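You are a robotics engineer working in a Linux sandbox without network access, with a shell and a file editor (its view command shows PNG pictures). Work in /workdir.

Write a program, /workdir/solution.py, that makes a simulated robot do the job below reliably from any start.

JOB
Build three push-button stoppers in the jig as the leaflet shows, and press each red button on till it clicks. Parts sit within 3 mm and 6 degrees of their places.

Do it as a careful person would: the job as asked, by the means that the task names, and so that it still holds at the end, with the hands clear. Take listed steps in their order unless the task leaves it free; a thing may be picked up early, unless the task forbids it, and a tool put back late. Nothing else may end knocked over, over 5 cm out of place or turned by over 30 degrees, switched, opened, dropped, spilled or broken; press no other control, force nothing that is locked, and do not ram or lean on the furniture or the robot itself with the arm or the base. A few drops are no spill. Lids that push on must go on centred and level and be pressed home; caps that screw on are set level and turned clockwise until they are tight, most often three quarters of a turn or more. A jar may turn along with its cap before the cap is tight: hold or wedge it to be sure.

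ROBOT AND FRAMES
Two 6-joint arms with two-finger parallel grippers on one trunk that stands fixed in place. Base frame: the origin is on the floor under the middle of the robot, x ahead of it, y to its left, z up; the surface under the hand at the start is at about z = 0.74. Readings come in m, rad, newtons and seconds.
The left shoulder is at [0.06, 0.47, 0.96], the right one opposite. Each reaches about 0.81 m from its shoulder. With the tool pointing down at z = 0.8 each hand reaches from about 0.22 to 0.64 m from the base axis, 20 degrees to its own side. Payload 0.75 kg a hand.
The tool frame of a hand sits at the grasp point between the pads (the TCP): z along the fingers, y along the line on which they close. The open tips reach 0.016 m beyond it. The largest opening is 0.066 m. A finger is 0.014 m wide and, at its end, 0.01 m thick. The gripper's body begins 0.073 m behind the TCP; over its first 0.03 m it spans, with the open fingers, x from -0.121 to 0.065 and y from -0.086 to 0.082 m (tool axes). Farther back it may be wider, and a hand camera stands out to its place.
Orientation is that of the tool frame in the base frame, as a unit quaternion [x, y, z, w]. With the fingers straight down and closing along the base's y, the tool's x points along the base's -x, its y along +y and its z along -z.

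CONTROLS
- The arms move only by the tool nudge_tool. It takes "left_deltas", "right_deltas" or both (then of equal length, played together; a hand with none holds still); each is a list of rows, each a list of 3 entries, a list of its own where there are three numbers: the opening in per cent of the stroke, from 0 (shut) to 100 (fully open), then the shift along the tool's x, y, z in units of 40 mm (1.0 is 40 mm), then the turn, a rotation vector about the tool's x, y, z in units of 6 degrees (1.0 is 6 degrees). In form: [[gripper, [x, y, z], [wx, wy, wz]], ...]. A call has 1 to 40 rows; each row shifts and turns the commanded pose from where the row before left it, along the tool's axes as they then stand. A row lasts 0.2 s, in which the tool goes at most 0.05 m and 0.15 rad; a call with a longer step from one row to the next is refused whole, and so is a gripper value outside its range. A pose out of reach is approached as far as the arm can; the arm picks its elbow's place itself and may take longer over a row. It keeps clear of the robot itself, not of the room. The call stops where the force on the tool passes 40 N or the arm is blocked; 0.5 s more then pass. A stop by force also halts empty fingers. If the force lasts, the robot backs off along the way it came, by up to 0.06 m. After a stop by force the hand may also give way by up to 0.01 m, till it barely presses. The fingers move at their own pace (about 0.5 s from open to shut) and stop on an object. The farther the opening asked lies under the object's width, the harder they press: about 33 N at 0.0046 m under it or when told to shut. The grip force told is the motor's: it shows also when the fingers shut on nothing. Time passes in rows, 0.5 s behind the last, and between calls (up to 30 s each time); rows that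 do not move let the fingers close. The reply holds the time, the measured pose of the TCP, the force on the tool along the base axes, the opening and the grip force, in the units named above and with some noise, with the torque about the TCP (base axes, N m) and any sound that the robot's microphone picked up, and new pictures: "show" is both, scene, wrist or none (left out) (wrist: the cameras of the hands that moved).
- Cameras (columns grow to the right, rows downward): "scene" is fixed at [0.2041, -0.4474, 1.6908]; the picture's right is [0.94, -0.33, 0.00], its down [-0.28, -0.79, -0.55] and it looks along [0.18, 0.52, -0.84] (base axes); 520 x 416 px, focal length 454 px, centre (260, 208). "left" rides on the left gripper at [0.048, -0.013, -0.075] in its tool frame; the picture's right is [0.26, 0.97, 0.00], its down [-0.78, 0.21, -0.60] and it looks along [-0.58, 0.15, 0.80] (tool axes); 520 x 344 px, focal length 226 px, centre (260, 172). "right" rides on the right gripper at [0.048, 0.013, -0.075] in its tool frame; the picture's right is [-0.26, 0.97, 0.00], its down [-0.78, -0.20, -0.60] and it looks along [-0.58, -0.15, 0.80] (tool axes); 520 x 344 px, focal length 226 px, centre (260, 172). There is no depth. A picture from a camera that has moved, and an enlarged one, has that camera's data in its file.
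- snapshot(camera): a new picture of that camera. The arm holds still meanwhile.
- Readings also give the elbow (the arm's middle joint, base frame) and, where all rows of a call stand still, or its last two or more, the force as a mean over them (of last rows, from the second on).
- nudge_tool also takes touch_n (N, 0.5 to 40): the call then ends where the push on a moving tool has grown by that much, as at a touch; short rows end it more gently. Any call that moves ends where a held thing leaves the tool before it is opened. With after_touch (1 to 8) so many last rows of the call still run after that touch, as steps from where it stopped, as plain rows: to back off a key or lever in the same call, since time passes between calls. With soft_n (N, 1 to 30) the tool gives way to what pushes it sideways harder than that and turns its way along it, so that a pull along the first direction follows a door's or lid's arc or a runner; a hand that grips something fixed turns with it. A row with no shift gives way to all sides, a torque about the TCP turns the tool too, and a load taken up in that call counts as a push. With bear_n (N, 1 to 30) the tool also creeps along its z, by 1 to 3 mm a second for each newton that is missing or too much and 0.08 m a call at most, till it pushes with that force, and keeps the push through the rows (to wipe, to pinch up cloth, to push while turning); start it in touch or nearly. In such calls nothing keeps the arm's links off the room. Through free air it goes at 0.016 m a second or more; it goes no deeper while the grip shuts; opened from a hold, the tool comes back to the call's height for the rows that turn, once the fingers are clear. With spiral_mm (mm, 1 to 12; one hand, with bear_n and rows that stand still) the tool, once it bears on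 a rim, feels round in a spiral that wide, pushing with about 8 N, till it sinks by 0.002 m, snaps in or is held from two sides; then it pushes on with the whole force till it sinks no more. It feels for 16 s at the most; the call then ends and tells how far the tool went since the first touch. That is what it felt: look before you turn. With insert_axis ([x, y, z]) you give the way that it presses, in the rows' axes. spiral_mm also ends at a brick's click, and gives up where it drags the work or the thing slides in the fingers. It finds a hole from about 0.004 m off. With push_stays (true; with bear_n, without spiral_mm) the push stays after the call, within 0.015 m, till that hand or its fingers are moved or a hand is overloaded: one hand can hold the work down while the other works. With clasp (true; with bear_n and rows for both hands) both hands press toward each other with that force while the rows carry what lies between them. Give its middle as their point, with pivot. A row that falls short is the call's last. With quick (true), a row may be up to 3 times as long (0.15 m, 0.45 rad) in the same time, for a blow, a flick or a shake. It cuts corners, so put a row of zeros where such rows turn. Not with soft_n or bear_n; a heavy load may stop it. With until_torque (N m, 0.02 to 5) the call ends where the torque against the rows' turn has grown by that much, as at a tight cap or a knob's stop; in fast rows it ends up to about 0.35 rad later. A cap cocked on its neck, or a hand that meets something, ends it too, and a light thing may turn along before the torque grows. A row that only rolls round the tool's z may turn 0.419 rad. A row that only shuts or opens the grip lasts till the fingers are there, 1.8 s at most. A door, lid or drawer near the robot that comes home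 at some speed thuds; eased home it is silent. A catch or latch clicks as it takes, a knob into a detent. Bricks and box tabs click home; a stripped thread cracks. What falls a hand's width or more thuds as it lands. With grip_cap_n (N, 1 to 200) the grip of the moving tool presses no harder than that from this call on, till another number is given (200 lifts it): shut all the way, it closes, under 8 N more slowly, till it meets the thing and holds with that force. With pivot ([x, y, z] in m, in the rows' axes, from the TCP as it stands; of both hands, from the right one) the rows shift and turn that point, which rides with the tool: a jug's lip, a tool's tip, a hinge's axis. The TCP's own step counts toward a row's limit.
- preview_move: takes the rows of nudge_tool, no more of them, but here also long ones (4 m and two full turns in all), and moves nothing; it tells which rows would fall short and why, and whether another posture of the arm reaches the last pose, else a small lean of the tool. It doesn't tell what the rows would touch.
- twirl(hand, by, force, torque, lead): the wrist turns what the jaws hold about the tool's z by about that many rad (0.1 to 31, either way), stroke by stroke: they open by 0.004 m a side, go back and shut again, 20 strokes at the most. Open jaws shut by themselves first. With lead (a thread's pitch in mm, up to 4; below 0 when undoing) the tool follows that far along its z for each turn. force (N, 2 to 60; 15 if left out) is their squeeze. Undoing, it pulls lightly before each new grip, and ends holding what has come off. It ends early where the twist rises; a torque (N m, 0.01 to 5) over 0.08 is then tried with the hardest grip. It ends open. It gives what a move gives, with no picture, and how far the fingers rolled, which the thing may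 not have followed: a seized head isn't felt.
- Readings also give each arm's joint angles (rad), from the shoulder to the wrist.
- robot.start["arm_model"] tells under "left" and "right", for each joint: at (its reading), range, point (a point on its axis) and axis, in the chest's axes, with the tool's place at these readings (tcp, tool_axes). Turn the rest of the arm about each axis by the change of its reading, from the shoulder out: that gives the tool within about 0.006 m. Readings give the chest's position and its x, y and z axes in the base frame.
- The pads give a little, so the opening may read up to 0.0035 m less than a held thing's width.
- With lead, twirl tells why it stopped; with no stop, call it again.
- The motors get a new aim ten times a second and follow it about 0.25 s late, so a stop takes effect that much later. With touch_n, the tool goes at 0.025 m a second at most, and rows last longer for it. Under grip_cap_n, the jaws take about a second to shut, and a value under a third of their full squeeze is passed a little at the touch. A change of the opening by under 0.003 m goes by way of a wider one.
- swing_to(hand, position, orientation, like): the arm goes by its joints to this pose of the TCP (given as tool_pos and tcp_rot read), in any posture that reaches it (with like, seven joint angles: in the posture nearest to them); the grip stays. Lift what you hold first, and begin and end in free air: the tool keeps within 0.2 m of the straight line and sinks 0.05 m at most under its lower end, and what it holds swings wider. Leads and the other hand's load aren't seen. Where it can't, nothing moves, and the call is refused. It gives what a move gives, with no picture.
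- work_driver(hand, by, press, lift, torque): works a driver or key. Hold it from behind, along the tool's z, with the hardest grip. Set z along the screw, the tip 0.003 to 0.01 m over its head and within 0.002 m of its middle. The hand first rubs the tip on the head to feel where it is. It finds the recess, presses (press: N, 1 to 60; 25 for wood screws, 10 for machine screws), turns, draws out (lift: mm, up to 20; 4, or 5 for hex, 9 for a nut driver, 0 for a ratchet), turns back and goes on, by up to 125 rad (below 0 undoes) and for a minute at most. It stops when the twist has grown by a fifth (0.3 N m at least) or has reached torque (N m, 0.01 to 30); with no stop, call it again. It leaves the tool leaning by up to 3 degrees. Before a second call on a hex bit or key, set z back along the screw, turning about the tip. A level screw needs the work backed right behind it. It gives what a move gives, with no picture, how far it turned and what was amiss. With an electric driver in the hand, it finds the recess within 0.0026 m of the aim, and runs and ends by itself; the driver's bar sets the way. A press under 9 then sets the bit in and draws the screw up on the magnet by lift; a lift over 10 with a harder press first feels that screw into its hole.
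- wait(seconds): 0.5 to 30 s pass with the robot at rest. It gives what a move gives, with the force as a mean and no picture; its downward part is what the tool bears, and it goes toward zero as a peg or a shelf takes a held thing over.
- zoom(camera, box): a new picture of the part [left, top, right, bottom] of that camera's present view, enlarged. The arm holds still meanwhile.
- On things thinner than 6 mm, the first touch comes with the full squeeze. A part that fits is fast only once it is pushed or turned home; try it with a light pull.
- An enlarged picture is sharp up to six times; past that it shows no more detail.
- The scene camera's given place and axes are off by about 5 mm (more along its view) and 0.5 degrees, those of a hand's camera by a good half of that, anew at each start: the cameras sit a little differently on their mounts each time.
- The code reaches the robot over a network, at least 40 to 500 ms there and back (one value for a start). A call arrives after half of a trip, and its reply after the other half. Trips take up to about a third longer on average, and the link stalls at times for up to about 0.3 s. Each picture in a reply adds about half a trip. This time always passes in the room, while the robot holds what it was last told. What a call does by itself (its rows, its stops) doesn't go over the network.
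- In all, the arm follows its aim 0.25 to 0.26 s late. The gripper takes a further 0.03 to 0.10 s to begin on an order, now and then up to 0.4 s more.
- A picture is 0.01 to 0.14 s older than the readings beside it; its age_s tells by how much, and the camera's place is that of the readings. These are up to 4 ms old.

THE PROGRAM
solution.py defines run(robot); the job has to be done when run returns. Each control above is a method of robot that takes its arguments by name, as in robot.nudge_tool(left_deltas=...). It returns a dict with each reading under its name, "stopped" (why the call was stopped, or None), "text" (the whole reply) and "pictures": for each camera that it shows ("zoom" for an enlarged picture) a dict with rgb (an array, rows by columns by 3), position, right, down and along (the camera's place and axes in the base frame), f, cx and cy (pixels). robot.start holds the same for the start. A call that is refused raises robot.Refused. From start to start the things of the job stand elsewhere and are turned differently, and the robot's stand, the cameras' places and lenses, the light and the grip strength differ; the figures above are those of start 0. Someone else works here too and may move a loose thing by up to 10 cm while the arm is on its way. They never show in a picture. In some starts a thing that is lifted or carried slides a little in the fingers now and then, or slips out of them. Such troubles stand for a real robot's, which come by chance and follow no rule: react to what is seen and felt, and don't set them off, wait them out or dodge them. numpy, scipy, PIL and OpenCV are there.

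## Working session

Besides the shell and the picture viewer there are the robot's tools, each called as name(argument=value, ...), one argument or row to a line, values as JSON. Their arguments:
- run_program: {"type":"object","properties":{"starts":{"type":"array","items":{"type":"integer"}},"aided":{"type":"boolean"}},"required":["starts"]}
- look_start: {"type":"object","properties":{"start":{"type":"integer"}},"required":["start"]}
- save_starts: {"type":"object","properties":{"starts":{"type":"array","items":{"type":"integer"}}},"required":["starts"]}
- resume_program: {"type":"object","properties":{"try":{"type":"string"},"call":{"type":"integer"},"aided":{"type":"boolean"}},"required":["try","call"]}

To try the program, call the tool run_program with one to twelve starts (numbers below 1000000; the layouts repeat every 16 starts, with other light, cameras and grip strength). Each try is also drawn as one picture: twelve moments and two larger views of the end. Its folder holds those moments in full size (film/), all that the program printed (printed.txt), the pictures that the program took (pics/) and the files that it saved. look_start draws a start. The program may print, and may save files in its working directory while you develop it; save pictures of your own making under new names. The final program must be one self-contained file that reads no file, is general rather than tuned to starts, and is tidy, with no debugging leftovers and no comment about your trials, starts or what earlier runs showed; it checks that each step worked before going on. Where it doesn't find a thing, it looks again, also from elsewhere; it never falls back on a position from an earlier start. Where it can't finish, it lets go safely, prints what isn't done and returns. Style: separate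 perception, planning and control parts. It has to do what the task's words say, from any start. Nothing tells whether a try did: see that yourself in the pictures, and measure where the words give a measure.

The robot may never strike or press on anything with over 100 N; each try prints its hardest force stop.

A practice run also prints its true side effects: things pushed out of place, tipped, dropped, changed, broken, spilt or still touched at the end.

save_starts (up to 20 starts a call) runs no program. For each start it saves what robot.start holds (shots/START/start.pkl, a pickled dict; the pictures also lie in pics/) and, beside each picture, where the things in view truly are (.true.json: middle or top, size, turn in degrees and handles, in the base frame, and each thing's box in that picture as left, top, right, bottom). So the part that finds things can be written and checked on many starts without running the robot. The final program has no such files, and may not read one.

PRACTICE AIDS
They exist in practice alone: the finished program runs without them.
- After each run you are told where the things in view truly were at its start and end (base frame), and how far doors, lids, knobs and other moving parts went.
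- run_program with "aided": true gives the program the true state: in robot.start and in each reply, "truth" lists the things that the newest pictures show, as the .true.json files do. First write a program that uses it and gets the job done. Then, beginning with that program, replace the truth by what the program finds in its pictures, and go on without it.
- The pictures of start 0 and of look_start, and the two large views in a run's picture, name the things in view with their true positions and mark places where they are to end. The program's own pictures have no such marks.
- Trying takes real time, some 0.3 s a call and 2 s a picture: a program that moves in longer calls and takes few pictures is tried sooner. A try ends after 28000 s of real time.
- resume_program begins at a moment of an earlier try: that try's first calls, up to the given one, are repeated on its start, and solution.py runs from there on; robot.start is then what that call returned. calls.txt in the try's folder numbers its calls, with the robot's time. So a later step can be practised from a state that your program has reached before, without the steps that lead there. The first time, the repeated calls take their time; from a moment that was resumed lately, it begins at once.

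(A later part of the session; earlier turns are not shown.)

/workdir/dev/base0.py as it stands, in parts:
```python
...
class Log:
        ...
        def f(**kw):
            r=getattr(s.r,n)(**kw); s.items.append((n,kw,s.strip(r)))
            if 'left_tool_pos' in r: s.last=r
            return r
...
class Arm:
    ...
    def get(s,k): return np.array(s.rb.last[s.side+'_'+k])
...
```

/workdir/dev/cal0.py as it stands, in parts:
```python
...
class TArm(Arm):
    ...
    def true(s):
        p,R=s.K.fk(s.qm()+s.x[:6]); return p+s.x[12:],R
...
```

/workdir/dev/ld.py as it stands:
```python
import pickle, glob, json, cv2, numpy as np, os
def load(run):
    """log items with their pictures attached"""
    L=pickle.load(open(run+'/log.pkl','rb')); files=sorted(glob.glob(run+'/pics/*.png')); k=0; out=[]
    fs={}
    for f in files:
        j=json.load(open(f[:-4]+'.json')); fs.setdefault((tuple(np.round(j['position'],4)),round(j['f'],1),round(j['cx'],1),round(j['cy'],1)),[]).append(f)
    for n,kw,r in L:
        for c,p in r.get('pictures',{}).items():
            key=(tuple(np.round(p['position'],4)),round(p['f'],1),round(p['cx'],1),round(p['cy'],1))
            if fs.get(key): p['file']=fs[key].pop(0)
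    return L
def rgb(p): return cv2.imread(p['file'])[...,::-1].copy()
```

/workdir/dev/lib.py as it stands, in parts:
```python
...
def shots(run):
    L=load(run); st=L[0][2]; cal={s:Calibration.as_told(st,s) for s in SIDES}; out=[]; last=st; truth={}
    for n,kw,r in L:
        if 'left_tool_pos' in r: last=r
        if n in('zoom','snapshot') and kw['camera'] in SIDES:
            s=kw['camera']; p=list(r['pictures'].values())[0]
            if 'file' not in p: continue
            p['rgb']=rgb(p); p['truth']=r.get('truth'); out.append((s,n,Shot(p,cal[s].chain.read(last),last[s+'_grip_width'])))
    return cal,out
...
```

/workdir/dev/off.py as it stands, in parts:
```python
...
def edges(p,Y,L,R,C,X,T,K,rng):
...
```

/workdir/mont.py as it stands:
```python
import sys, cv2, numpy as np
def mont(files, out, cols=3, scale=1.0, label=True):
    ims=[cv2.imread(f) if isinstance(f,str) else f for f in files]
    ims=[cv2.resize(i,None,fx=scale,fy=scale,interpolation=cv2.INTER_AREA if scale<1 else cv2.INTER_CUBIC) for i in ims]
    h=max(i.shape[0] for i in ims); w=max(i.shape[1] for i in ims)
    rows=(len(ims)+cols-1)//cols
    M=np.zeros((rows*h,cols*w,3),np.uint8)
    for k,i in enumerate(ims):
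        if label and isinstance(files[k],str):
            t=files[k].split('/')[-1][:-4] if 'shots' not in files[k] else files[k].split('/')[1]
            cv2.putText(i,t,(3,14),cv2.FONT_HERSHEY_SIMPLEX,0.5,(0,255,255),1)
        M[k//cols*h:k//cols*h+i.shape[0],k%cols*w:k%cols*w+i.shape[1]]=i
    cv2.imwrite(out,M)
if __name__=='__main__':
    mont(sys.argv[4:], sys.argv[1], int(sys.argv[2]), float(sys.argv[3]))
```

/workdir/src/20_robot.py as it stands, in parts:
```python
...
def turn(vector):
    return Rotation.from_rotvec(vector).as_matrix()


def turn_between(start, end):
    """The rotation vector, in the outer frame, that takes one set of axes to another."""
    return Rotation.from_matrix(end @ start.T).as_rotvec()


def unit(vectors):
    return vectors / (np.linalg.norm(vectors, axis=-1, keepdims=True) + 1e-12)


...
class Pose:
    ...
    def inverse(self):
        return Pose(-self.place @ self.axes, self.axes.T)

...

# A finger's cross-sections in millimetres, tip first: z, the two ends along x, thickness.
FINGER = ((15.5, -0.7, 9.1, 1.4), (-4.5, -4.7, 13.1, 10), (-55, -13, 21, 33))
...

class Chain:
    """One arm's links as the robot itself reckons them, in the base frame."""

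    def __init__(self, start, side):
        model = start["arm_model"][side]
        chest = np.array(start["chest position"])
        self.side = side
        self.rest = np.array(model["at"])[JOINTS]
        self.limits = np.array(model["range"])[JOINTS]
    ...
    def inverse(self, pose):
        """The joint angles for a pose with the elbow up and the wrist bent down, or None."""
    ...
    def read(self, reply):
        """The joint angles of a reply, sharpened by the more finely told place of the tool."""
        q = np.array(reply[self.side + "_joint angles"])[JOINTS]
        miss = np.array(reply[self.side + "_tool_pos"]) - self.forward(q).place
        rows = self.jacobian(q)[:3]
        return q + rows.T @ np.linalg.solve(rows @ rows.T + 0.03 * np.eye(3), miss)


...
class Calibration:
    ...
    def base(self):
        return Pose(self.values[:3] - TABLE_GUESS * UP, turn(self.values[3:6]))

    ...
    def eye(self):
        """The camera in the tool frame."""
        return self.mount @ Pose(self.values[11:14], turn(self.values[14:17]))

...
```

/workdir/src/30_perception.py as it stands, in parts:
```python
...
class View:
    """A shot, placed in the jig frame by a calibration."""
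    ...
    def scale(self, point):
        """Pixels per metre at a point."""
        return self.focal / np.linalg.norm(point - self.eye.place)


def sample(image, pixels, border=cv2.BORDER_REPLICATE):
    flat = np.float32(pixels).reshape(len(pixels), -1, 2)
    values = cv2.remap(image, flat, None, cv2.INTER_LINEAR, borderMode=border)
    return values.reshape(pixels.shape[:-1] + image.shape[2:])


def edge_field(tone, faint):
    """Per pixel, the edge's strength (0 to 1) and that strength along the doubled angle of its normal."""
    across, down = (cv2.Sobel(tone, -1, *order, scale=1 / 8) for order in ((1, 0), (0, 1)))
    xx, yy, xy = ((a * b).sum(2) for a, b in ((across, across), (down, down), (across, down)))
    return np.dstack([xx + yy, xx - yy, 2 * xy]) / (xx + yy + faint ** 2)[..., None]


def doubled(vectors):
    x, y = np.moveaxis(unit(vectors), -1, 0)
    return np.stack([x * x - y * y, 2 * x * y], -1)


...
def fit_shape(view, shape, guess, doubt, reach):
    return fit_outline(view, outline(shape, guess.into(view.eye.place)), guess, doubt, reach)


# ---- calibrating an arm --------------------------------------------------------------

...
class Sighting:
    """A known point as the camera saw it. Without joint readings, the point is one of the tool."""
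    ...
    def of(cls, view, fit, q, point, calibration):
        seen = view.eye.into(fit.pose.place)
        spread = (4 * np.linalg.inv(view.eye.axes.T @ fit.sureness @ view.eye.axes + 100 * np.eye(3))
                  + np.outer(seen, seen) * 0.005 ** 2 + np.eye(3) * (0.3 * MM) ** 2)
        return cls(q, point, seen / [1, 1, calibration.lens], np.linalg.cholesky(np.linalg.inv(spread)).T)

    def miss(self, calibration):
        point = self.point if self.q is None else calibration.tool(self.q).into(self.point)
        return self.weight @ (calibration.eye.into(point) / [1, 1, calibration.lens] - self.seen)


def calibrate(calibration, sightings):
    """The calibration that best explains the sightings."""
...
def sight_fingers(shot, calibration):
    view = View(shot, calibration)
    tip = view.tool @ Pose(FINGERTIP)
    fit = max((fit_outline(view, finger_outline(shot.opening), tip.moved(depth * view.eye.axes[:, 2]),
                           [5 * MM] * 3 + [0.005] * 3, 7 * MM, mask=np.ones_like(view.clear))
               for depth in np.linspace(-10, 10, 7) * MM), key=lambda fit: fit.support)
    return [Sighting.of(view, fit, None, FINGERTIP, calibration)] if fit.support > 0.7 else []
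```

View /workdir/tmp/a.png

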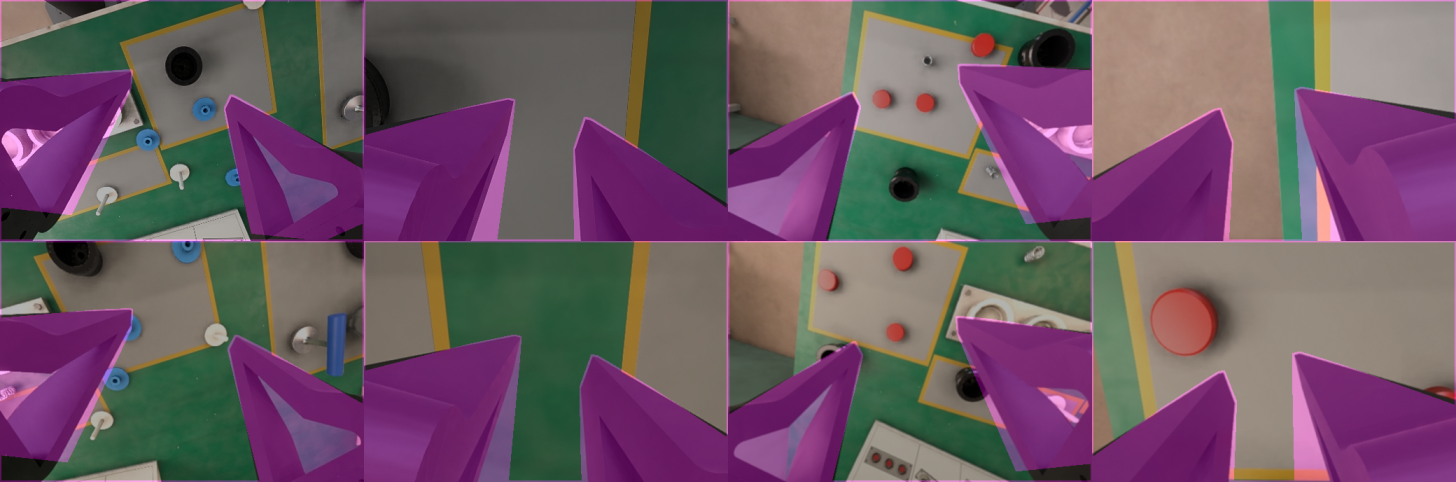

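```bash
cd /workdir; python3 - <<'E'
s=open('/workdir/src/20_robot.py').read()
a=s.index("# A finger's cross"); b=s.index('class Chain:')
s=s[:a]+'''# A finger's cross-sections in millimetres, tip first: z, its two ends along x, its two faces along y.
FINGER = ((15.5, -0.7, 9.1, 0, 1.4), (-4.5, -4.7, 13.1, 0, 10), (-62, -17, 24, 5, 38))


def finger_corners(opening):
    """For each finger the corners of its cross-sections, in the tool frame."""
    return np.array([[(x, side * (opening / MM / 2 + y), z) for z, far, near, inner, outer in FINGER
                      for x, y in ((near, outer), (near, inner), (far, inner), (far, outer))]
                     for side in (-1, 1)]) * MM


'''+s[b:]
open('/workdir/src/20_robot.py','w').write(s)
s=open('/workdir/src/30_perception.py').read()
a=s.index('# ---- calibrating an arm')
s=s[:a]+'''# ---- searching the table -------------------------------------------------------------

class Raster:
    """A view, laid flat on level planes over a rectangle of the table."""

    def __init__(self, view, low, high, cell):
        self.view, self.cell, self.layers = view, cell, {}
        self.places = np.dstack(np.meshgrid(*(np.arange(a, b, cell) for a, b in zip(low, high)), 0))[..., :3]
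        self.sharp = cv2.GaussianBlur(view.tone, (0, 0), 0.4 * cell * view.scale(self.places.mean((0, 1))))

    def layer(self, height):
        """Where the plane at this height (in millimetres) is in view, its colours, and its edges."""
        if height not in self.layers:
            pixels = self.view.pixels(self.places + height * MM * UP)
            shown = sample(self.view.clear, pixels, cv2.BORDER_CONSTANT)
            self.layers[height] = shown, sample(self.view.rgb, pixels), edge_field(sample(self.sharp, pixels), 5)
        return self.layers[height]

    def band(self, inner, outer):
        """A ring between two radii (in millimetres) as a filter, and the directions within it."""
        inner, outer = inner * MM / self.cell, outer * MM / self.cell
        steps = np.arange(-int(outer) - 1, int(outer) + 2)
        offsets = np.dstack(np.meshgrid(steps, steps))
        distance = np.linalg.norm(offsets, axis=2)
        weights = np.clip(np.minimum(distance - inner, outer - distance) + 1, 0, 1)
        return weights / weights.sum(), offsets

    def mean(self, values, inner, outer, height):
        """For each place, the mean of values over the part of a ring that is in view, and that part."""
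        shown, (weights, _) = self.layer(height)[0], self.band(inner, outer)
        share = cv2.filter2D(shown, -1, weights, borderType=cv2.BORDER_CONSTANT)
        return cv2.filter2D(values * shown, -1, weights, borderType=cv2.BORDER_CONSTANT) / (share + 0.05), share

    def rim(self, radius, height):
        """For each place, how well a circle about it lies on edges (up to 1), and its share in view."""
        (shown, _, edges), (weights, offsets) = self.layer(height), self.band(radius, radius)
        share = self.mean(shown, radius, radius, height)[1]
        total = sum(cv2.filter2D(edges[..., 1 + k] * shown, -1, weights * doubled(offsets)[..., k],
                                 borderType=cv2.BORDER_CONSTANT) for k in range(2))
        return total / (share + 0.05), share


def find_jig(view):
    """The likeliest pose of the jig in a view, and how much of its nests shows there (up to 3)."""
    under = view.eye.place[:2]
    raster = Raster(view, under - 0.3, under + 0.3, 1.5 * MM)
    rims = [np.prod(raster.rim(*rim), axis=0) for rim in NEST.rims[:2]]
    score = maximum_filter(np.minimum(*rims), 5)
    best = 0.0, None
    for heading, stretch in product(np.arange(-12, 13, 2) * DEG, (0.94, 1, 1.06)):
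        axes = turn(heading * UP)
        total = sum(np.roll(score, -np.int32(np.round(stretch * (axes @ nest)[1::-1] / raster.cell)), (0, 1))
                    for nest in NESTS)
        if total.max() > best[0]:
            best = total.max(), Pose(raster.places.reshape(-1, 3)[total.argmax()], axes)
    return best


'''+s[a:]+'''

def sight_nests(shot, calibration, reach):
    view, sightings = View(shot, calibration), []
    for nest in NESTS:
        fit = fit_shape(view, NEST, Pose(nest), [reach] * 3 + [0.005] * 3, reach)
        if fit.seen > 0.55 and fit.support > 0.55:
            sightings.append(Sighting.of(view, fit, shot.q, nest, calibration))
    return sightings
'''
open('/workdir/src/30_perception.py','w').write(s)
E
cat > tmp/f3.py <<'E'
exec(open('dev/lib.py').read())
I=[]
for st in (16,17,18,19):
    cal,S=shots(f'runs/021_start{st}')
    for side in SIDES:
        t=time.time(); T=[sh for s,n,sh in S if s==side and n=='snapshot']; G=sight_fingers([sh for s,n,sh in S if s==side and n=='zoom'][0],cal[side]); c=calibrate(cal[side],G)
        J=[find_jig(View(sh,c)) for sh in T]; print(st,side,[(round(float(a),2),(p.place[:2]*1e3).round().tolist()) for a,p in J if a>.7],[round(float(a),2) for a,p in J],round(time.time()-t,1))
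E
python3 tmp/f3.py
```

```text
16 left [(0.71, [482.0, 311.0]), (0.8, [442.0, 119.0]), (0.92, [445.0, -52.0]), (2.09, [441.0, 33.0])] [0.49, 0.71, 0.8, 0.92, 2.09, 0.68, 0.67, 0.65] 3.0
16 right [(0.94, [349.0, -143.0]), (1.57, [437.0, 61.0]), (1.6, [433.0, 48.0]), (0.73, [339.0, -175.0])] [0.36, 0.63, 0.94, 1.57, 1.6, 0.73, 0.39, 0.39] 3.2
17 left [(0.88, [325.0, 565.0]), (1.82, [376.0, -70.0]), (1.04, [382.0, -65.0])] [0.69, 0.68, 0.88, 1.82, 1.04, 0.55, 0.51, 0.67] 1.5
17 right [(1.42, [390.0, -138.0]), (1.39, [388.0, -48.0]), (2.12, [390.0, -56.0])] [0.51, 0.6, 1.42, 1.39, 2.12, 0.62, 0.61, 0.5] 1.7
18 left [(0.81, [261.0, 509.0]), (1.73, [307.0, 86.0]), (1.83, [309.0, 85.0]), (1.35, [322.0, 167.0]), (1.26, [324.0, 166.0])] [0.68, 0.81, 1.73, 1.83, 1.35, 1.26, 0.59, 0.56] 1.6
18 right [(1.5, [340.0, 89.0]), (1.02, [461.0, 94.0])] [0.41, 0.7, 0.64, 1.5, 1.02, 0.61, 0.45, 0.34] 1.9
19 left [(0.82, [308.0, 477.0]), (1.3, [380.0, 131.0]), (1.36, [372.0, 39.0]), (2.07, [385.0, 28.0])] [0.58, 0.82, 1.3, 1.36, 2.07, 0.62, 0.6, 0.55] 2.1
19 right [(0.77, [452.0, -242.0]), (1.85, [398.0, 33.0]), (1.86, [400.0, 35.0])] [0.45, 0.77, 0.69, 1.85, 1.86, 0.62, 0.6, 0.46] 2.0
```

```bash
cd /workdir; cat > src/10_things.py <<'E'
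# ======================================================================================
# The things
# ======================================================================================

@dataclass(frozen=True)
class Shape:
    """A solid of revolution about z, in millimetres.

    rims: the sharp circles as (radius, height), the plainest first.
    walls: the upright walls whose flanks show, as (radius, bottom, top).
    rings: the matter that blocks the view, as (inner radius, outer radius, bottom, top).
    """
    rims: tuple
    walls: tuple
    rings: tuple

    @property
    def radius(self):
        return max(ring[1] for ring in self.rings) * MM

    @property
    def height(self):
        return max(ring[3] for ring in self.rings) * MM


NEST = Shape(rims=((34, 30.5), (27.4, 30.5), (25.5, 28.5), (34, 8)), walls=((34, 8, 30.5),),
             rings=((27.4, 34, 28.5, 30.5), (25.5, 34, 0, 28.5)))
NESTS = np.array([[0, -85, 0], [0, 0, 0], [0, 85, 0]]) * MM
PLATE = np.array([45, 140]) * MM            # half the jig plate's size
BENCH = np.array([[-150, -420], [290, 520]]) * MM       # the corners of this job's part of the table


def ramp(values, start, end):
    return np.clip((values - start) / (end - start), 0, 1)


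def red(r, g, b):
    return ramp((r - g - abs(g - b)) / (r + 1), 0.05, 0.25)


def blue(r, g, b):
    return ramp((b - r) / (b + 1), 0.15, 0.35) * ramp((b - g) / (b + 1), -0.1, 0.05)


def black(r, g, b):
    return ramp(np.maximum(r, g), 85, 45)


def grey(r, g, b):
    return ramp(np.ptp([r, g, b], axis=0) / (np.max([r, g, b], axis=0) + 30), 0.4, 0.25)


def white(r, g, b):
    return grey(r, g, b) * ramp(g, 70, 110)


@dataclass(frozen=True, eq=False)
class Kind:
    """One of a stopper's five parts. Heights are those of the part's foot over the table."""
    name: str
    shape: Shape
    colour: callable                        # how well a pixel suits the part, from 0 to 1
    face: tuple                             # the ring that shows this colour: two radii and a height, in mm


VALVE = Kind("valve", Shape(rims=((20.5, 3), (4, 3), (2.8, 50.7), (4, 49.5)), walls=((4, 3, 49.5),),
                            rings=((0, 20.5, 0, 3), (0, 4, 3, 49.5), (0, 2.8, 49.5, 50.7))),
             white, (5, 18, 3))
SEAL = Kind("seal", Shape(rims=((22.5, 3), (22.5, 0), (8.5, 3), (8.5, 11.2), (4.5, 11.2)), walls=((8.5, 3, 11.2),),
                          rings=((4.5, 22.5, 0, 3), (4.5, 8.5, 3, 11.2))),
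            blue, (10, 20, 3))
BODY = Kind("body", Shape(rims=((29, 38.3), (27.5, 39.8), (20.5, 39.8), (29, 27.3), (24.6, 0)),
                          walls=((29, 27.3, 38.3), (24.6, 0, 27.3)),
                          rings=((20.5, 29, 27.3, 38.3), (20.5, 27.5, 38.3, 39.8), (20.5, 24.6, 0, 27.3),
                                 (4.5, 20.5, 0, 13))),
            black, (8, 19, 38.3))
SPRING = Kind("spring", Shape(rims=((8, 21.5), (6.2, 21.5), (8, 0.5)), walls=((8, 1, 21),), rings=((6.2, 8, 0, 22),)),
              grey, (0, 7, 11))
BUTTON = Kind("button", Shape(rims=((16.5, 10.5), (15, 12), (16.5, 0)), walls=((16.5, 0, 10.5),),
                              rings=((0, 16.5, 0, 10.5), (0, 15, 10.5, 12))),
              red, (0, 15, 10.5))
KINDS = (VALVE, SEAL, BODY, SPRING, BUTTON)             # in the leaflet's order


E
python3 - <<'E'
s=open('/workdir/src/30_perception.py').read()
a=s.index('def find_jig')
s=s[:a]+'''def evidence(raster, kind):
    """For each place, how much the view speaks for such a part standing there, and how well it sees it."""
    _, rgb, edges = raster.layer(kind.face[2])
    colour, share = raster.mean(kind.colour(*np.moveaxis(rgb, 2, 0)), *kind.face)
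    if kind is not SPRING:
        form, share = raster.rim(*kind.shape.rims[0])
        return colour * np.maximum(form, 0), share
    # Coils have no plain rim: they show as a knot of edges with calm around it.
    knot, *direction = (raster.mean(edges[..., k], *kind.face)[0] for k in range(3))
    around = raster.mean(edges[..., 0], 15, 22, kind.face[2])[0]
    return colour * np.maximum(knot - 0.5 * np.hypot(*direction) - 0.7 * around, 0), share


def find_parts(views, low, high, cell=1.5 * MM):
    """What the views together show standing within a rectangle: (score, kind, place), the best first."""
    rasters = [Raster(view, low, high, cell) for view in views]
    places, found = rasters[0].places, []
    in_jig = np.all(np.abs(places[..., :2]) < PLATE, axis=2)
    for kind in KINDS:
        total, weight = 0, 0.1
        for raster in rasters:
            score, share = evidence(raster, kind)
            steep = unit(raster.view.eye.place - places)[..., 2]
            trust = ramp(share, 0.4, 1) * steep ** 4
            total = total + trust * cv2.GaussianBlur(cv2.dilate(np.float32(score), np.ones((3, 3))), (0, 0), 1)
            weight = weight + trust
        score = np.where(in_jig, 0, total / weight)
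        peaks = (score == maximum_filter(score, int(20 * MM / cell))) & (score > 0.12)
        found += [(value, kind, place) for value, place in zip(score[peaks], places[peaks])]
    return sorted(found, key=lambda item: -item[0])


'''+s[a:]
open('/workdir/src/30_perception.py','w').write(s)
E
cat >> dev/lib.py <<'E'
NAMES={'stopper valve':VALVE,'valve seal':SEAL,'stopper body':BODY,'button spring':SPRING,'push button':BUTTON}
def truths(S):
    T={}
    for s,n,sh in S:
        for t in sh.picture['truth'] or []:
            if t['name'] in NAMES: T[(t['name'],tuple(t['centre']))]=(NAMES[t['name']],np.array(t['centre']))
    return list(T.values())
def quickcal(cal,S,side):
    T=[sh for s,n,sh in S if s==side and n=='snapshot']; G=sight_fingers([sh for s,n,sh in S if s==side and n=='zoom'][0],cal[side]); c=calibrate(cal[side],G)
    J=[find_jig(View(sh,c)) for sh in T]; k=int(np.argmax([a for a,p in J])); b=J[k][1].inverse(); v=c.values.copy(); v[:3]=b.place; v[3:6]=turn_between(np.eye(3),b.axes); c=replace(c,values=v)
    c=calibrate(c,G+sight_nests(T[k],c,.008))
    for r in (.012,.005):
        N=sum((sight_nests(sh,c,r) for sh in T),[]); c=calibrate(c,G+N)
    return c,T,N
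E
cat > tmp/f4.py <<'E'
exec(open('dev/lib.py').read())
for st in (16,17,18,19):
    cal,S=shots(f'runs/021_start{st}'); V=[]; t=time.time()
    for side in SIDES:
        c,T,N=quickcal(cal,S,side); print(st,side,len(N),c.values*1e3,np.array([np.linalg.norm(n.miss(c)) for n in N])); V+=[View(sh,c) for sh in T]
    print(time.time()-t); F=find_parts(V,*BENCH); print(time.time()-t)
    TR=truths(S)
    for k in KINDS:
        P=np.array([c.base.out(p) for kk,p in TR if kk is k]); o=''
        for sc,kk,p in [f for f in F if f[1] is k][:6]:
            d=(p-P)[:,:2]; d=d[np.argmin(np.linalg.norm(d,axis=1))]*1e3; o+=f' {sc:.2f}'+(f'({d[0]:.0f},{d[1]:.0f})' if np.hypot(*d)<20 else f'X[{p[0]*1e3:.0f},{p[1]*1e3:.0f}]')
        print('  ',k.name,len(P),o)
E
python3 tmp/f4.py
```

```text
16 left 5 [-437.04  -36.7    -2.65    0.35   -0.01   -2.77   -0.73    0.3    -0.72   18.72   -1.49    1.48    1.23   -3.76    0.05    1.17    0.3     0.19] [0.29 0.49 0.64 0.98 0.95]
16 right 4 [-431.51  -40.92   -2.41    0.76   -0.01   -7.72   -0.41    1.18   29.54   17.74   42.57    2.2     2.45    3.84   -1.95    1.34    0.71    0.03] [0.7  0.59 0.59 0.21]
6.79271388053894
18.462270498275757
   valve 3  0.71(-12,5) 0.66(-10,6) 0.61(-7,6) 0.25X[-55,-180] 0.24X[80,-180] 0.24X[159,-121]
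   seal 3  0.76(-9,6) 0.72(-10,6) 0.68(-10,6)
   body 3  0.74(-11,5) 0.65(-7,2) 0.56(-7,6)
   spring 3  0.52(-6,9) 0.50(-8,5) 0.40(-6,11) 0.29X[284,-150] 0.27X[-90,396] 0.26X[180,-279]
   button 3  0.70(-7,5) 0.69(-5,4) 0.67(-6,4)
17 left 6 [-392.89   60.3    -1.39    0.37   -0.03   -7.1    -3.2     1.37  -29.16    7.37   34.32   -0.58    2.43    0.72    0.27    0.56    0.21    3.91] [0.88 1.13 0.99 0.45 1.27 0.52]
17 right 6 [-385.39   58.96   -1.11   -0.13   -0.03   -4.22   -1.56   -1.75    9.72   22.21   12.09    1.41   -2.03   -0.76    2.23    0.84    0.22    3.86] [0.78 0.76 0.71 0.88 0.25 0.21]
8.547976970672607
22.584357023239136
   valve 3  0.75(-6,3) 0.68(-4,3) 0.64(-3,4) 0.32X[281,-208] 0.25X[-91,516] 0.25X[108,-120]
   seal 3  0.78(-6,3) 0.76(-5,3) 0.75(-4,4)
   body 3  0.72(-4,2) 0.68(-1,3) 0.60(-4,2)
   spring 3  0.53(-3,2) 0.45(-3,3) 0.35(-6,1) 0.31X[260,-222] 0.27X[-81,218] 0.25X[-148,305]
   button 3  0.74(-2,2) 0.73(-2,2) 0.67(-2,1)
18 left 10 [-351.52  -88.88   -2.62    2.21    0.01  -22.1     0.94   -1.78  -67.32  -11.65   91.81    1.15   -0.9    -3.9     2.72    2.31    0.11   -1.49] [1.76 0.96 0.5  0.49 0.64 0.67 0.61 0.89 0.85 0.35]
18 right 4 [-343.71  -91.66   -1.45   -0.05   -0.03   -1.17    0.36    0.11   -0.16  -18.37  -11.24   -0.42   -1.09    5.24    0.42   -0.15   -0.09    1.9 ] [0.47 0.18 0.41 0.2 ]
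9.063180208206177
23.04803729057312
   valve 3  0.79(4,1) 0.77(3,2) 0.70(3,2) 0.26X[210,510] 0.25X[108,120] 0.25X[-90,515]
   seal 3  0.83(3,1) 0.79(3,1) 0.77(4,3)
   body 3  0.63(3,1) 0.62(4,1) 0.59(4,1)
   spring 3  0.54(6,1) 0.51(6,2) 0.50(6,2) 0.29X[276,200] 0.29X[209,134] 0.28X[182,306]
   button 3  0.77(3,2) 0.64(4,-0) 0.60(4,2)
19 left 7 [-393.48  -38.72   -2.32   -0.06   -0.02  -20.95   -1.07    1.51  -55.68   13.25  -19.38   -0.38    0.4     4.08    0.48   -0.31    0.16    3.49] [0.9  0.58 0.69 0.63 1.19 0.99 0.78]
19 right 5 [-386.32  -36.43    0.06    1.36   -0.05   -6.84   -4.29    1.66    2.31   18.84  -53.02    0.08   -2.88   -6.57    2.21    0.4    -0.4    -2.14] [0.27 0.52 0.4  0.34 0.3 ]
6.575306177139282
18.21270728111267
   valve 3  0.78(-5,-1) 0.73(-5,-0) 0.70(-6,1) 0.25X[-88,516] 0.25X[80,-372] 0.24X[-72,-180]
   seal 3  0.79(-6,0) 0.73(-5,-0) 0.71(-5,-1)
   body 3  0.65(-3,1) 0.61(-5,-1) 0.56(-4,-1)
   spring 3  0.51(-2,0) 0.46(-2,-1) 0.45(-4,-1) 0.31X[249,317] 0.29X[242,141] 0.24X[45,-136]
   button 3  0.78(-3,-1) 0.77(-3,-1) 0.66(-3,-1)
```

```bash
cd /workdir
cat >> dev/lib.py <<'E'
class SceneView(View):
    def __init__(s,p):
        s.eye=Pose(np.array(p['position'])-.74*UP,Rotation.from_matrix(np.array([p[k] for k in('right','down','along')]).T).as_matrix()); s.focal=p['f']; s.centre=np.array([p['cx'],p['cy']])-.5
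        s.rgb=np.float32(p['rgb']); s.tone=cv2.GaussianBlur(16*np.sqrt(s.rgb+8),(0,0),.6); s.clear=np.ones(s.rgb.shape[:2],np.float32)
E
cat > tmp/f5.py <<'E'
exec(open('dev/lib.py').read())
im=np.full((700,1500,3),255,np.uint8); P=lambda p:(int(850-p[1]*1200),int(450-p[0]*1200)); col={VALVE:(120,120,120),SEAL:(255,100,0),BODY:(0,0,0),SPRING:(0,160,0),BUTTON:(0,0,255)}; LAY={}
for st in range(16):
    d=pickle.load(open(f'shots/{st}/start.pkl','rb')); v=SceneView(d['pictures']['scene'])
    r=Raster(v,[.2,-.3],[.6,.3],.0015); sc=maximum_filter(np.minimum(*[np.prod(r.rim(*x),axis=0) for x in NEST.rims[:2]]),3); tot=sum(np.roll(sc,k*57,0) for k in(-1,0,1)); J=r.places.reshape(-1,3)[tot.argmax()]
    T={}
    for f in glob.glob(f'shots/{st}/pics/*.true.json'):
        for t in json.load(open(f))['things']: T[(t['name'],tuple(t['centre']))]=t
    L=[(NAMES[t['name']].name,np.array(t['centre'][:2])) for t in T.values() if t['name'] in NAMES]; LAY[st]=(J,L)
    print(st,J[:2]*1e3,round(tot.max(),2),len(L),sorted(set(t['name'] for t in T.values())-set(NAMES)) if st==0 else '',np.min([p for k,p in L],0)*1e3,np.max([p for k,p in L],0)*1e3)
    for t in T.values():
        p=np.array(t['centre'])-J
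        if t['name'] in NAMES: cv2.circle(im,P(p),int(NAMES[t['name']].shape.radius*1200),col[NAMES[t['name']]],1); cv2.putText(im,str(st),P(p),0,.35,(0,0,0))
        else: cv2.circle(im,P(p),int(t['size'][0]*600),(255,0,255),1); cv2.putText(im,str(int(t['size'][2]*1e3)),P(p),0,.35,(0,0,0))
for n in NESTS: cv2.circle(im,P(n),41,(0,200,200),2)
cv2.rectangle(im,P(BENCH[0]),P(BENCH[1]),(0,200,200),1); cv2.imwrite('tmp/a.png',im); pickle.dump(LAY,open('tmp/lay.pkl','wb'))
E
python3 tmp/f5.py
```

```text
0 [431.  33.] 1.43 15 [] [ 337. -301.] [664. 426.]
1 [374. -69.] 0.85 15  [ 271. -426.] [574. 325.]
2 [335.   88.5] 1.78 15  [ 243. -301.] [532. 503.]
3 [398.  60.] 1.72 15  [ 261. -243.] [613. 476.]
4 [387.5 139.5] 1.7 15  [ 296. -124.] [567. 481.]
5 [393.5  84. ] 1.9 14  [ 302. -230.] [672. 501.]
6 [435.5 -12. ] 1.5 15  [ 340. -313.] [617. 346.]
7 [ 384.5 -156. ] 1.58 15  [ 286. -496.] [609. 200.]
8 [395.  51.] 1.18 15  [ 272. -327.] [597. 415.]
9 [431. -60.] 1.51 15  [ 350. -417.] [611. 268.]
10 [438.5 -13.5] 1.35 15  [ 333. -364.] [633. 368.]
11 [434. -48.] 0.9 15  [ 333. -365.] [640. 271.]
12 [396.5 -36. ] 1.21 15  [ 252. -414.] [583. 361.]
13 [398. -66.] 2.2 15  [ 279. -320.] [596. 362.]
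14 [389. 138.] 0.92 15  [ 265. -147.] [633. 589.]
15 [387.5 -52.5] 1.35 15  [ 282. -432.] [602. 271.]
```

View /workdir/tmp/a.png

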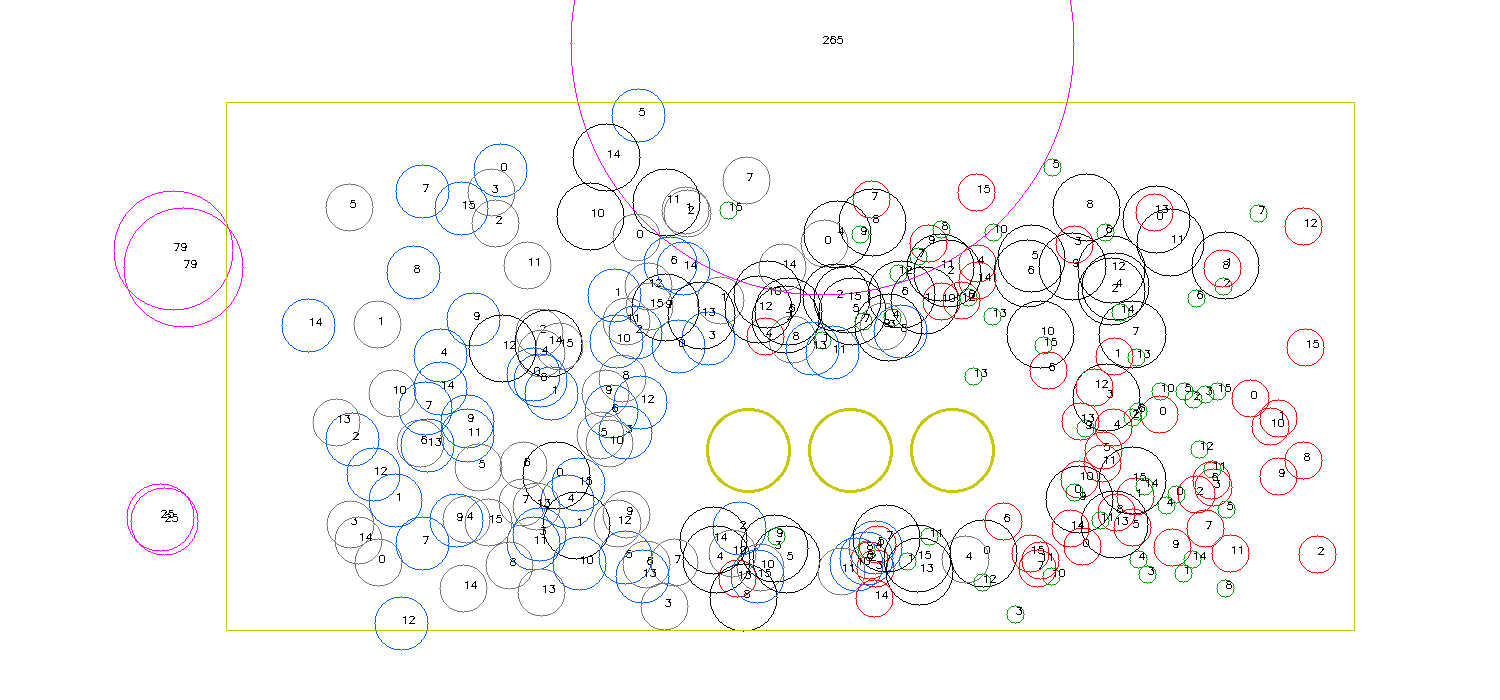

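```bash
cd /workdir; cat > tmp/f6.py <<'E'
import pickle,glob,json,numpy as np
LAY=pickle.load(open('tmp/lay.pkl','rb'))
for st in range(16):
    T={}
    for f in glob.glob(f'shots/{st}/pics/*.true.json'):
        for t in json.load(open(f))['things']: T[t['name']]=t
    print(st,[(n,((np.array(t['centre'])-LAY[st][0])*1e3).round().tolist(),t['size'],t['yaw'],t['tilt']) for n,t in T.items() if n not in ('stopper valve','valve seal','stopper body','button spring','push button')])
E
python3 tmp/f6.py; python3 mont.py tmp/a.png 3 1.2 shots/{5,12,3}/pics/000_scene.png
```

```text
0 []
1 [('blue handled key', [166.0, 564.0, 779.0], [0.1, 0.054, 0.079], 0.0, 0)]
2 []
3 []
4 [('blue handled key', [152.0, 555.0, 779.0], [0.1, 0.054, 0.079], 0.0, 0)]
5 []
6 []
7 [('ribbed pressure screw', [-60.0, 571.0, 753.0], [0.058, 0.058, 0.025], -90.0, 0)]
8 []
9 [('ribbed pressure screw', [-56.0, 575.0, 753.0], [0.058, 0.058, 0.025], -90.0, 0)]
10 []
11 []
12 []
13 [('leaflet', [339.0, 23.0, 873.0], [0.42, 0.193, 0.265], -100.0, 0)]
14 []
15 []
```

View /workdir/tmp/a.png

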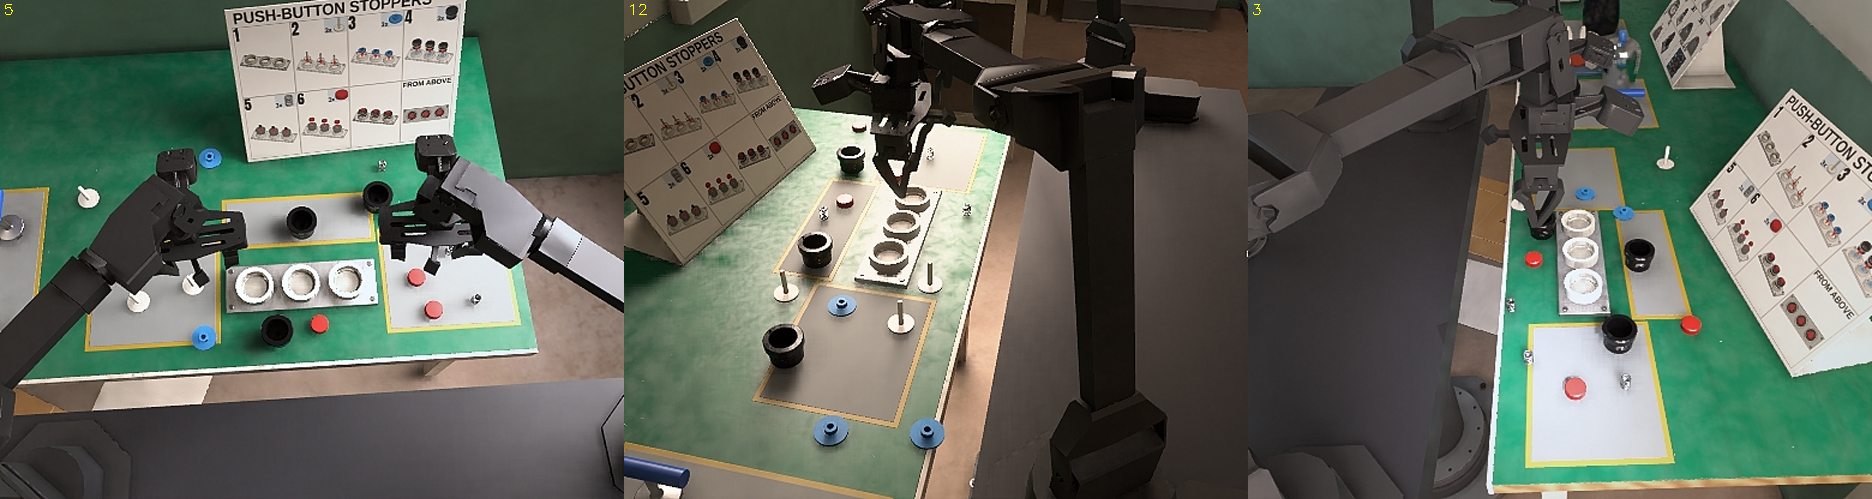

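```bash
cd /workdir; cat > tmp/f7.py <<'E'
exec(open('dev/lib.py').read())
A=[];B=[]
for st,pts in ((5,[(100,412),(620,378)]),(12,[(430,200),(346,499)]),(3,[(242,160),(177,499)])):
    v=SceneView(pickle.load(open(f'shots/{st}/start.pkl','rb'))['pictures']['scene']); print(v.eye.place)
    for u in pts:
        d=v.eye.axes@np.r_[(np.array(u)/1.2-v.centre)/v.focal,1]; print(st,[ (v.eye.place+d*(z-v.eye.place[2])/d[2]).round(3).tolist() for z in (0,.05,.1)])
E
python3 tmp/f7.py; grep -l preview runs/*/calls.txt; grep -h -i -A3 preview runs/*/printed.txt | head -20
```

```text
[0.07 0.08 1.07]
5 [[0.187, 0.444, 0.0], [0.181, 0.427, 0.05], [0.176, 0.41, 0.1]]
5 [[0.193, -0.471, 0.0], [0.187, -0.445, 0.05], [0.181, -0.419, 0.1]]
[0.15 0.8  0.7 ]
12 [[0.138, -0.199, 0.0], [0.139, -0.128, 0.05], [0.14, -0.057, 0.1]]
12 [[0.19, 0.428, 0.0], [0.187, 0.455, 0.05], [0.184, 0.481, 0.1]]
[ 0.33 -0.64  0.69]
3 [[0.196, 0.427, 0.0], [0.206, 0.35, 0.05], [0.216, 0.273, 0.1]]
3 [[0.165, -0.382, 0.0], [0.177, -0.401, 0.05], [0.19, -0.42, 0.1]]
runs/004_start0/calls.txt
runs/005_start0/calls.txt
runs/005_start5/calls.txt
```

```bash
cd /workdir; cat dev/base0.py | head -70; grep -n -i -B1 -A3 preview runs/004_start0/calls.txt | cut -c1-300 | head -12; python3 - <<'E'
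import pickle
L=pickle.load(open('/workdir/runs/021_start16/log.pkl','rb'))
print([ (n,[k for k in r if not k.startswith(('left','right'))]) for n,kw,r in L[:8]])
import glob
for f in glob.glob('/workdir/runs/0[01]*/log.pkl')+glob.glob('/workdir/runs/020*/log.pkl'):
    for n,kw,r in pickle.load(open(f,'rb')):
        if n=='preview_move' and '004' in f: print(r['text'][:200]); break
        if r.get('heard') or r.get('stopped'): print(f[-22:],repr(r.get('heard')),r.get('stopped'))
E
```

```text
import numpy as np, pickle, cv2
from scipy.spatial.transform import Rotation as Rot
np.set_printoptions(precision=4, suppress=True, linewidth=200)
DOWN=np.array([[-1.,0,0],[0,1,0],[0,0,-1]])
class Log:
    def __init__(s, robot):
        s.r=robot; s.start=robot.start; s.Refused=robot.Refused; s.items=[('start',{},s.strip(robot.start))]; s.last=robot.start
    def strip(s,r):
        d={k:v for k,v in r.items() if k!='pictures'}
        d['pictures']={c:{k:v for k,v in p.items() if k!='rgb'} for c,p in (r.get('pictures') or {}).items()}
        return d
    def __getattr__(s,n):
        def f(**kw):
            r=getattr(s.r,n)(**kw); s.items.append((n,kw,s.strip(r)))
            if 'left_tool_pos' in r: s.last=r
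            return r
        return f
    def save(s): pickle.dump(s.items,open('log.pkl','wb'))
class Arm:
    def __init__(s,rb,side):
        s.rb=rb; s.side=side; s.p,s.R=s.read(); s.g=100
    def read(s):
        r=s.rb.last
        return np.array(r[s.side+'_tool_pos']),Rot.from_quat(r[s.side+'_tcp_rot']).as_matrix()
    def get(s,k): return np.array(s.rb.last[s.side+'_'+k])
    def rows(s,p,R,step=0.04,n=None):
        rv=Rot.from_matrix(s.R.T@R).as_rotvec()
        n=n or max(1,int(np.ceil(max(np.linalg.norm(p-s.p)/step,np.linalg.norm(rv)/0.12))))
        d=(p-s.p)/n; out=[]; Rk=s.R
        for k in range(n):
            out.append([s.g,list(Rk.T@d/0.04),list(rv/n/np.radians(6))]); Rk=Rk@Rot.from_rotvec(rv/n).as_matrix()
        s.p=np.array(p,float); s.R=R
        return out
    def go(s,p,R=None,step=0.04,hold=0,n=None,**kw):
        rows=s.rows(np.array(p,float),s.R if R is None else R,step,n)+[[s.g,[0,0,0],[0,0,0]]]*hold
        return s.rb.nudge_tool(**{s.side+'_deltas':rows},**kw)
    def rep(s,tag=''):
        p,R=s.read()
        print(tag,'t',s.rb.last['clock'],'cmd',s.p,'err mm',((p-s.p)*1e3).round(1),'rot',np.degrees(Rot.from_matrix(R@s.R.T).as_rotvec()).round(2),'F',s.get('force'),'w',s.get('grip_width'),s.get('gripper_force'),s.rb.last['stopped'] or '')
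1:1 0.1 s preview_move
2:2 0.2 s preview_move
3-3 1.9 s swing_to
4-4 2.8 s nudge_tool
5-5 3.6 s nudge_tool
[('start', ['stopped', 'text', 'clock', 'chest position', 'chest axes', 'truth', 'arm_model', 'pictures']), ('swing_to', ['stopped', 'text', 'clock', 'chest position', 'chest axes', 'truth', 'pictures']), ('swing_to', ['stopped', 'text', 'clock', 'chest position', 'chest axes', 'truth', 'pictures']), ('nudge_tool', ['stopped', 'text', 'clock', 'chest position', 'chest axes', 'truth', 'pictures']), ('snapshot', ['stopped', 'text', 'taken', 'truth', 'pictures']), ('nudge_tool', ['stopped', 'text', 'clock', 'chest position', 'chest axes', 'truth', 'pictures']), ('snapshot', ['stopped', 'text', 'taken', 'truth', 'pictures']), ('nudge_tool', ['stopped', 'text', 'clock', 'chest position', 'chest axes', 'truth', 'pictures'])]
uns/019_start0/log.pkl 'snap' None
uns/014_start0/log.pkl None stopped in row 4 (right hand): the held thing left the tool; the commanded pose is now the measured one
every row is in reach
uns/020_start0/log.pkl 'snap' None
```

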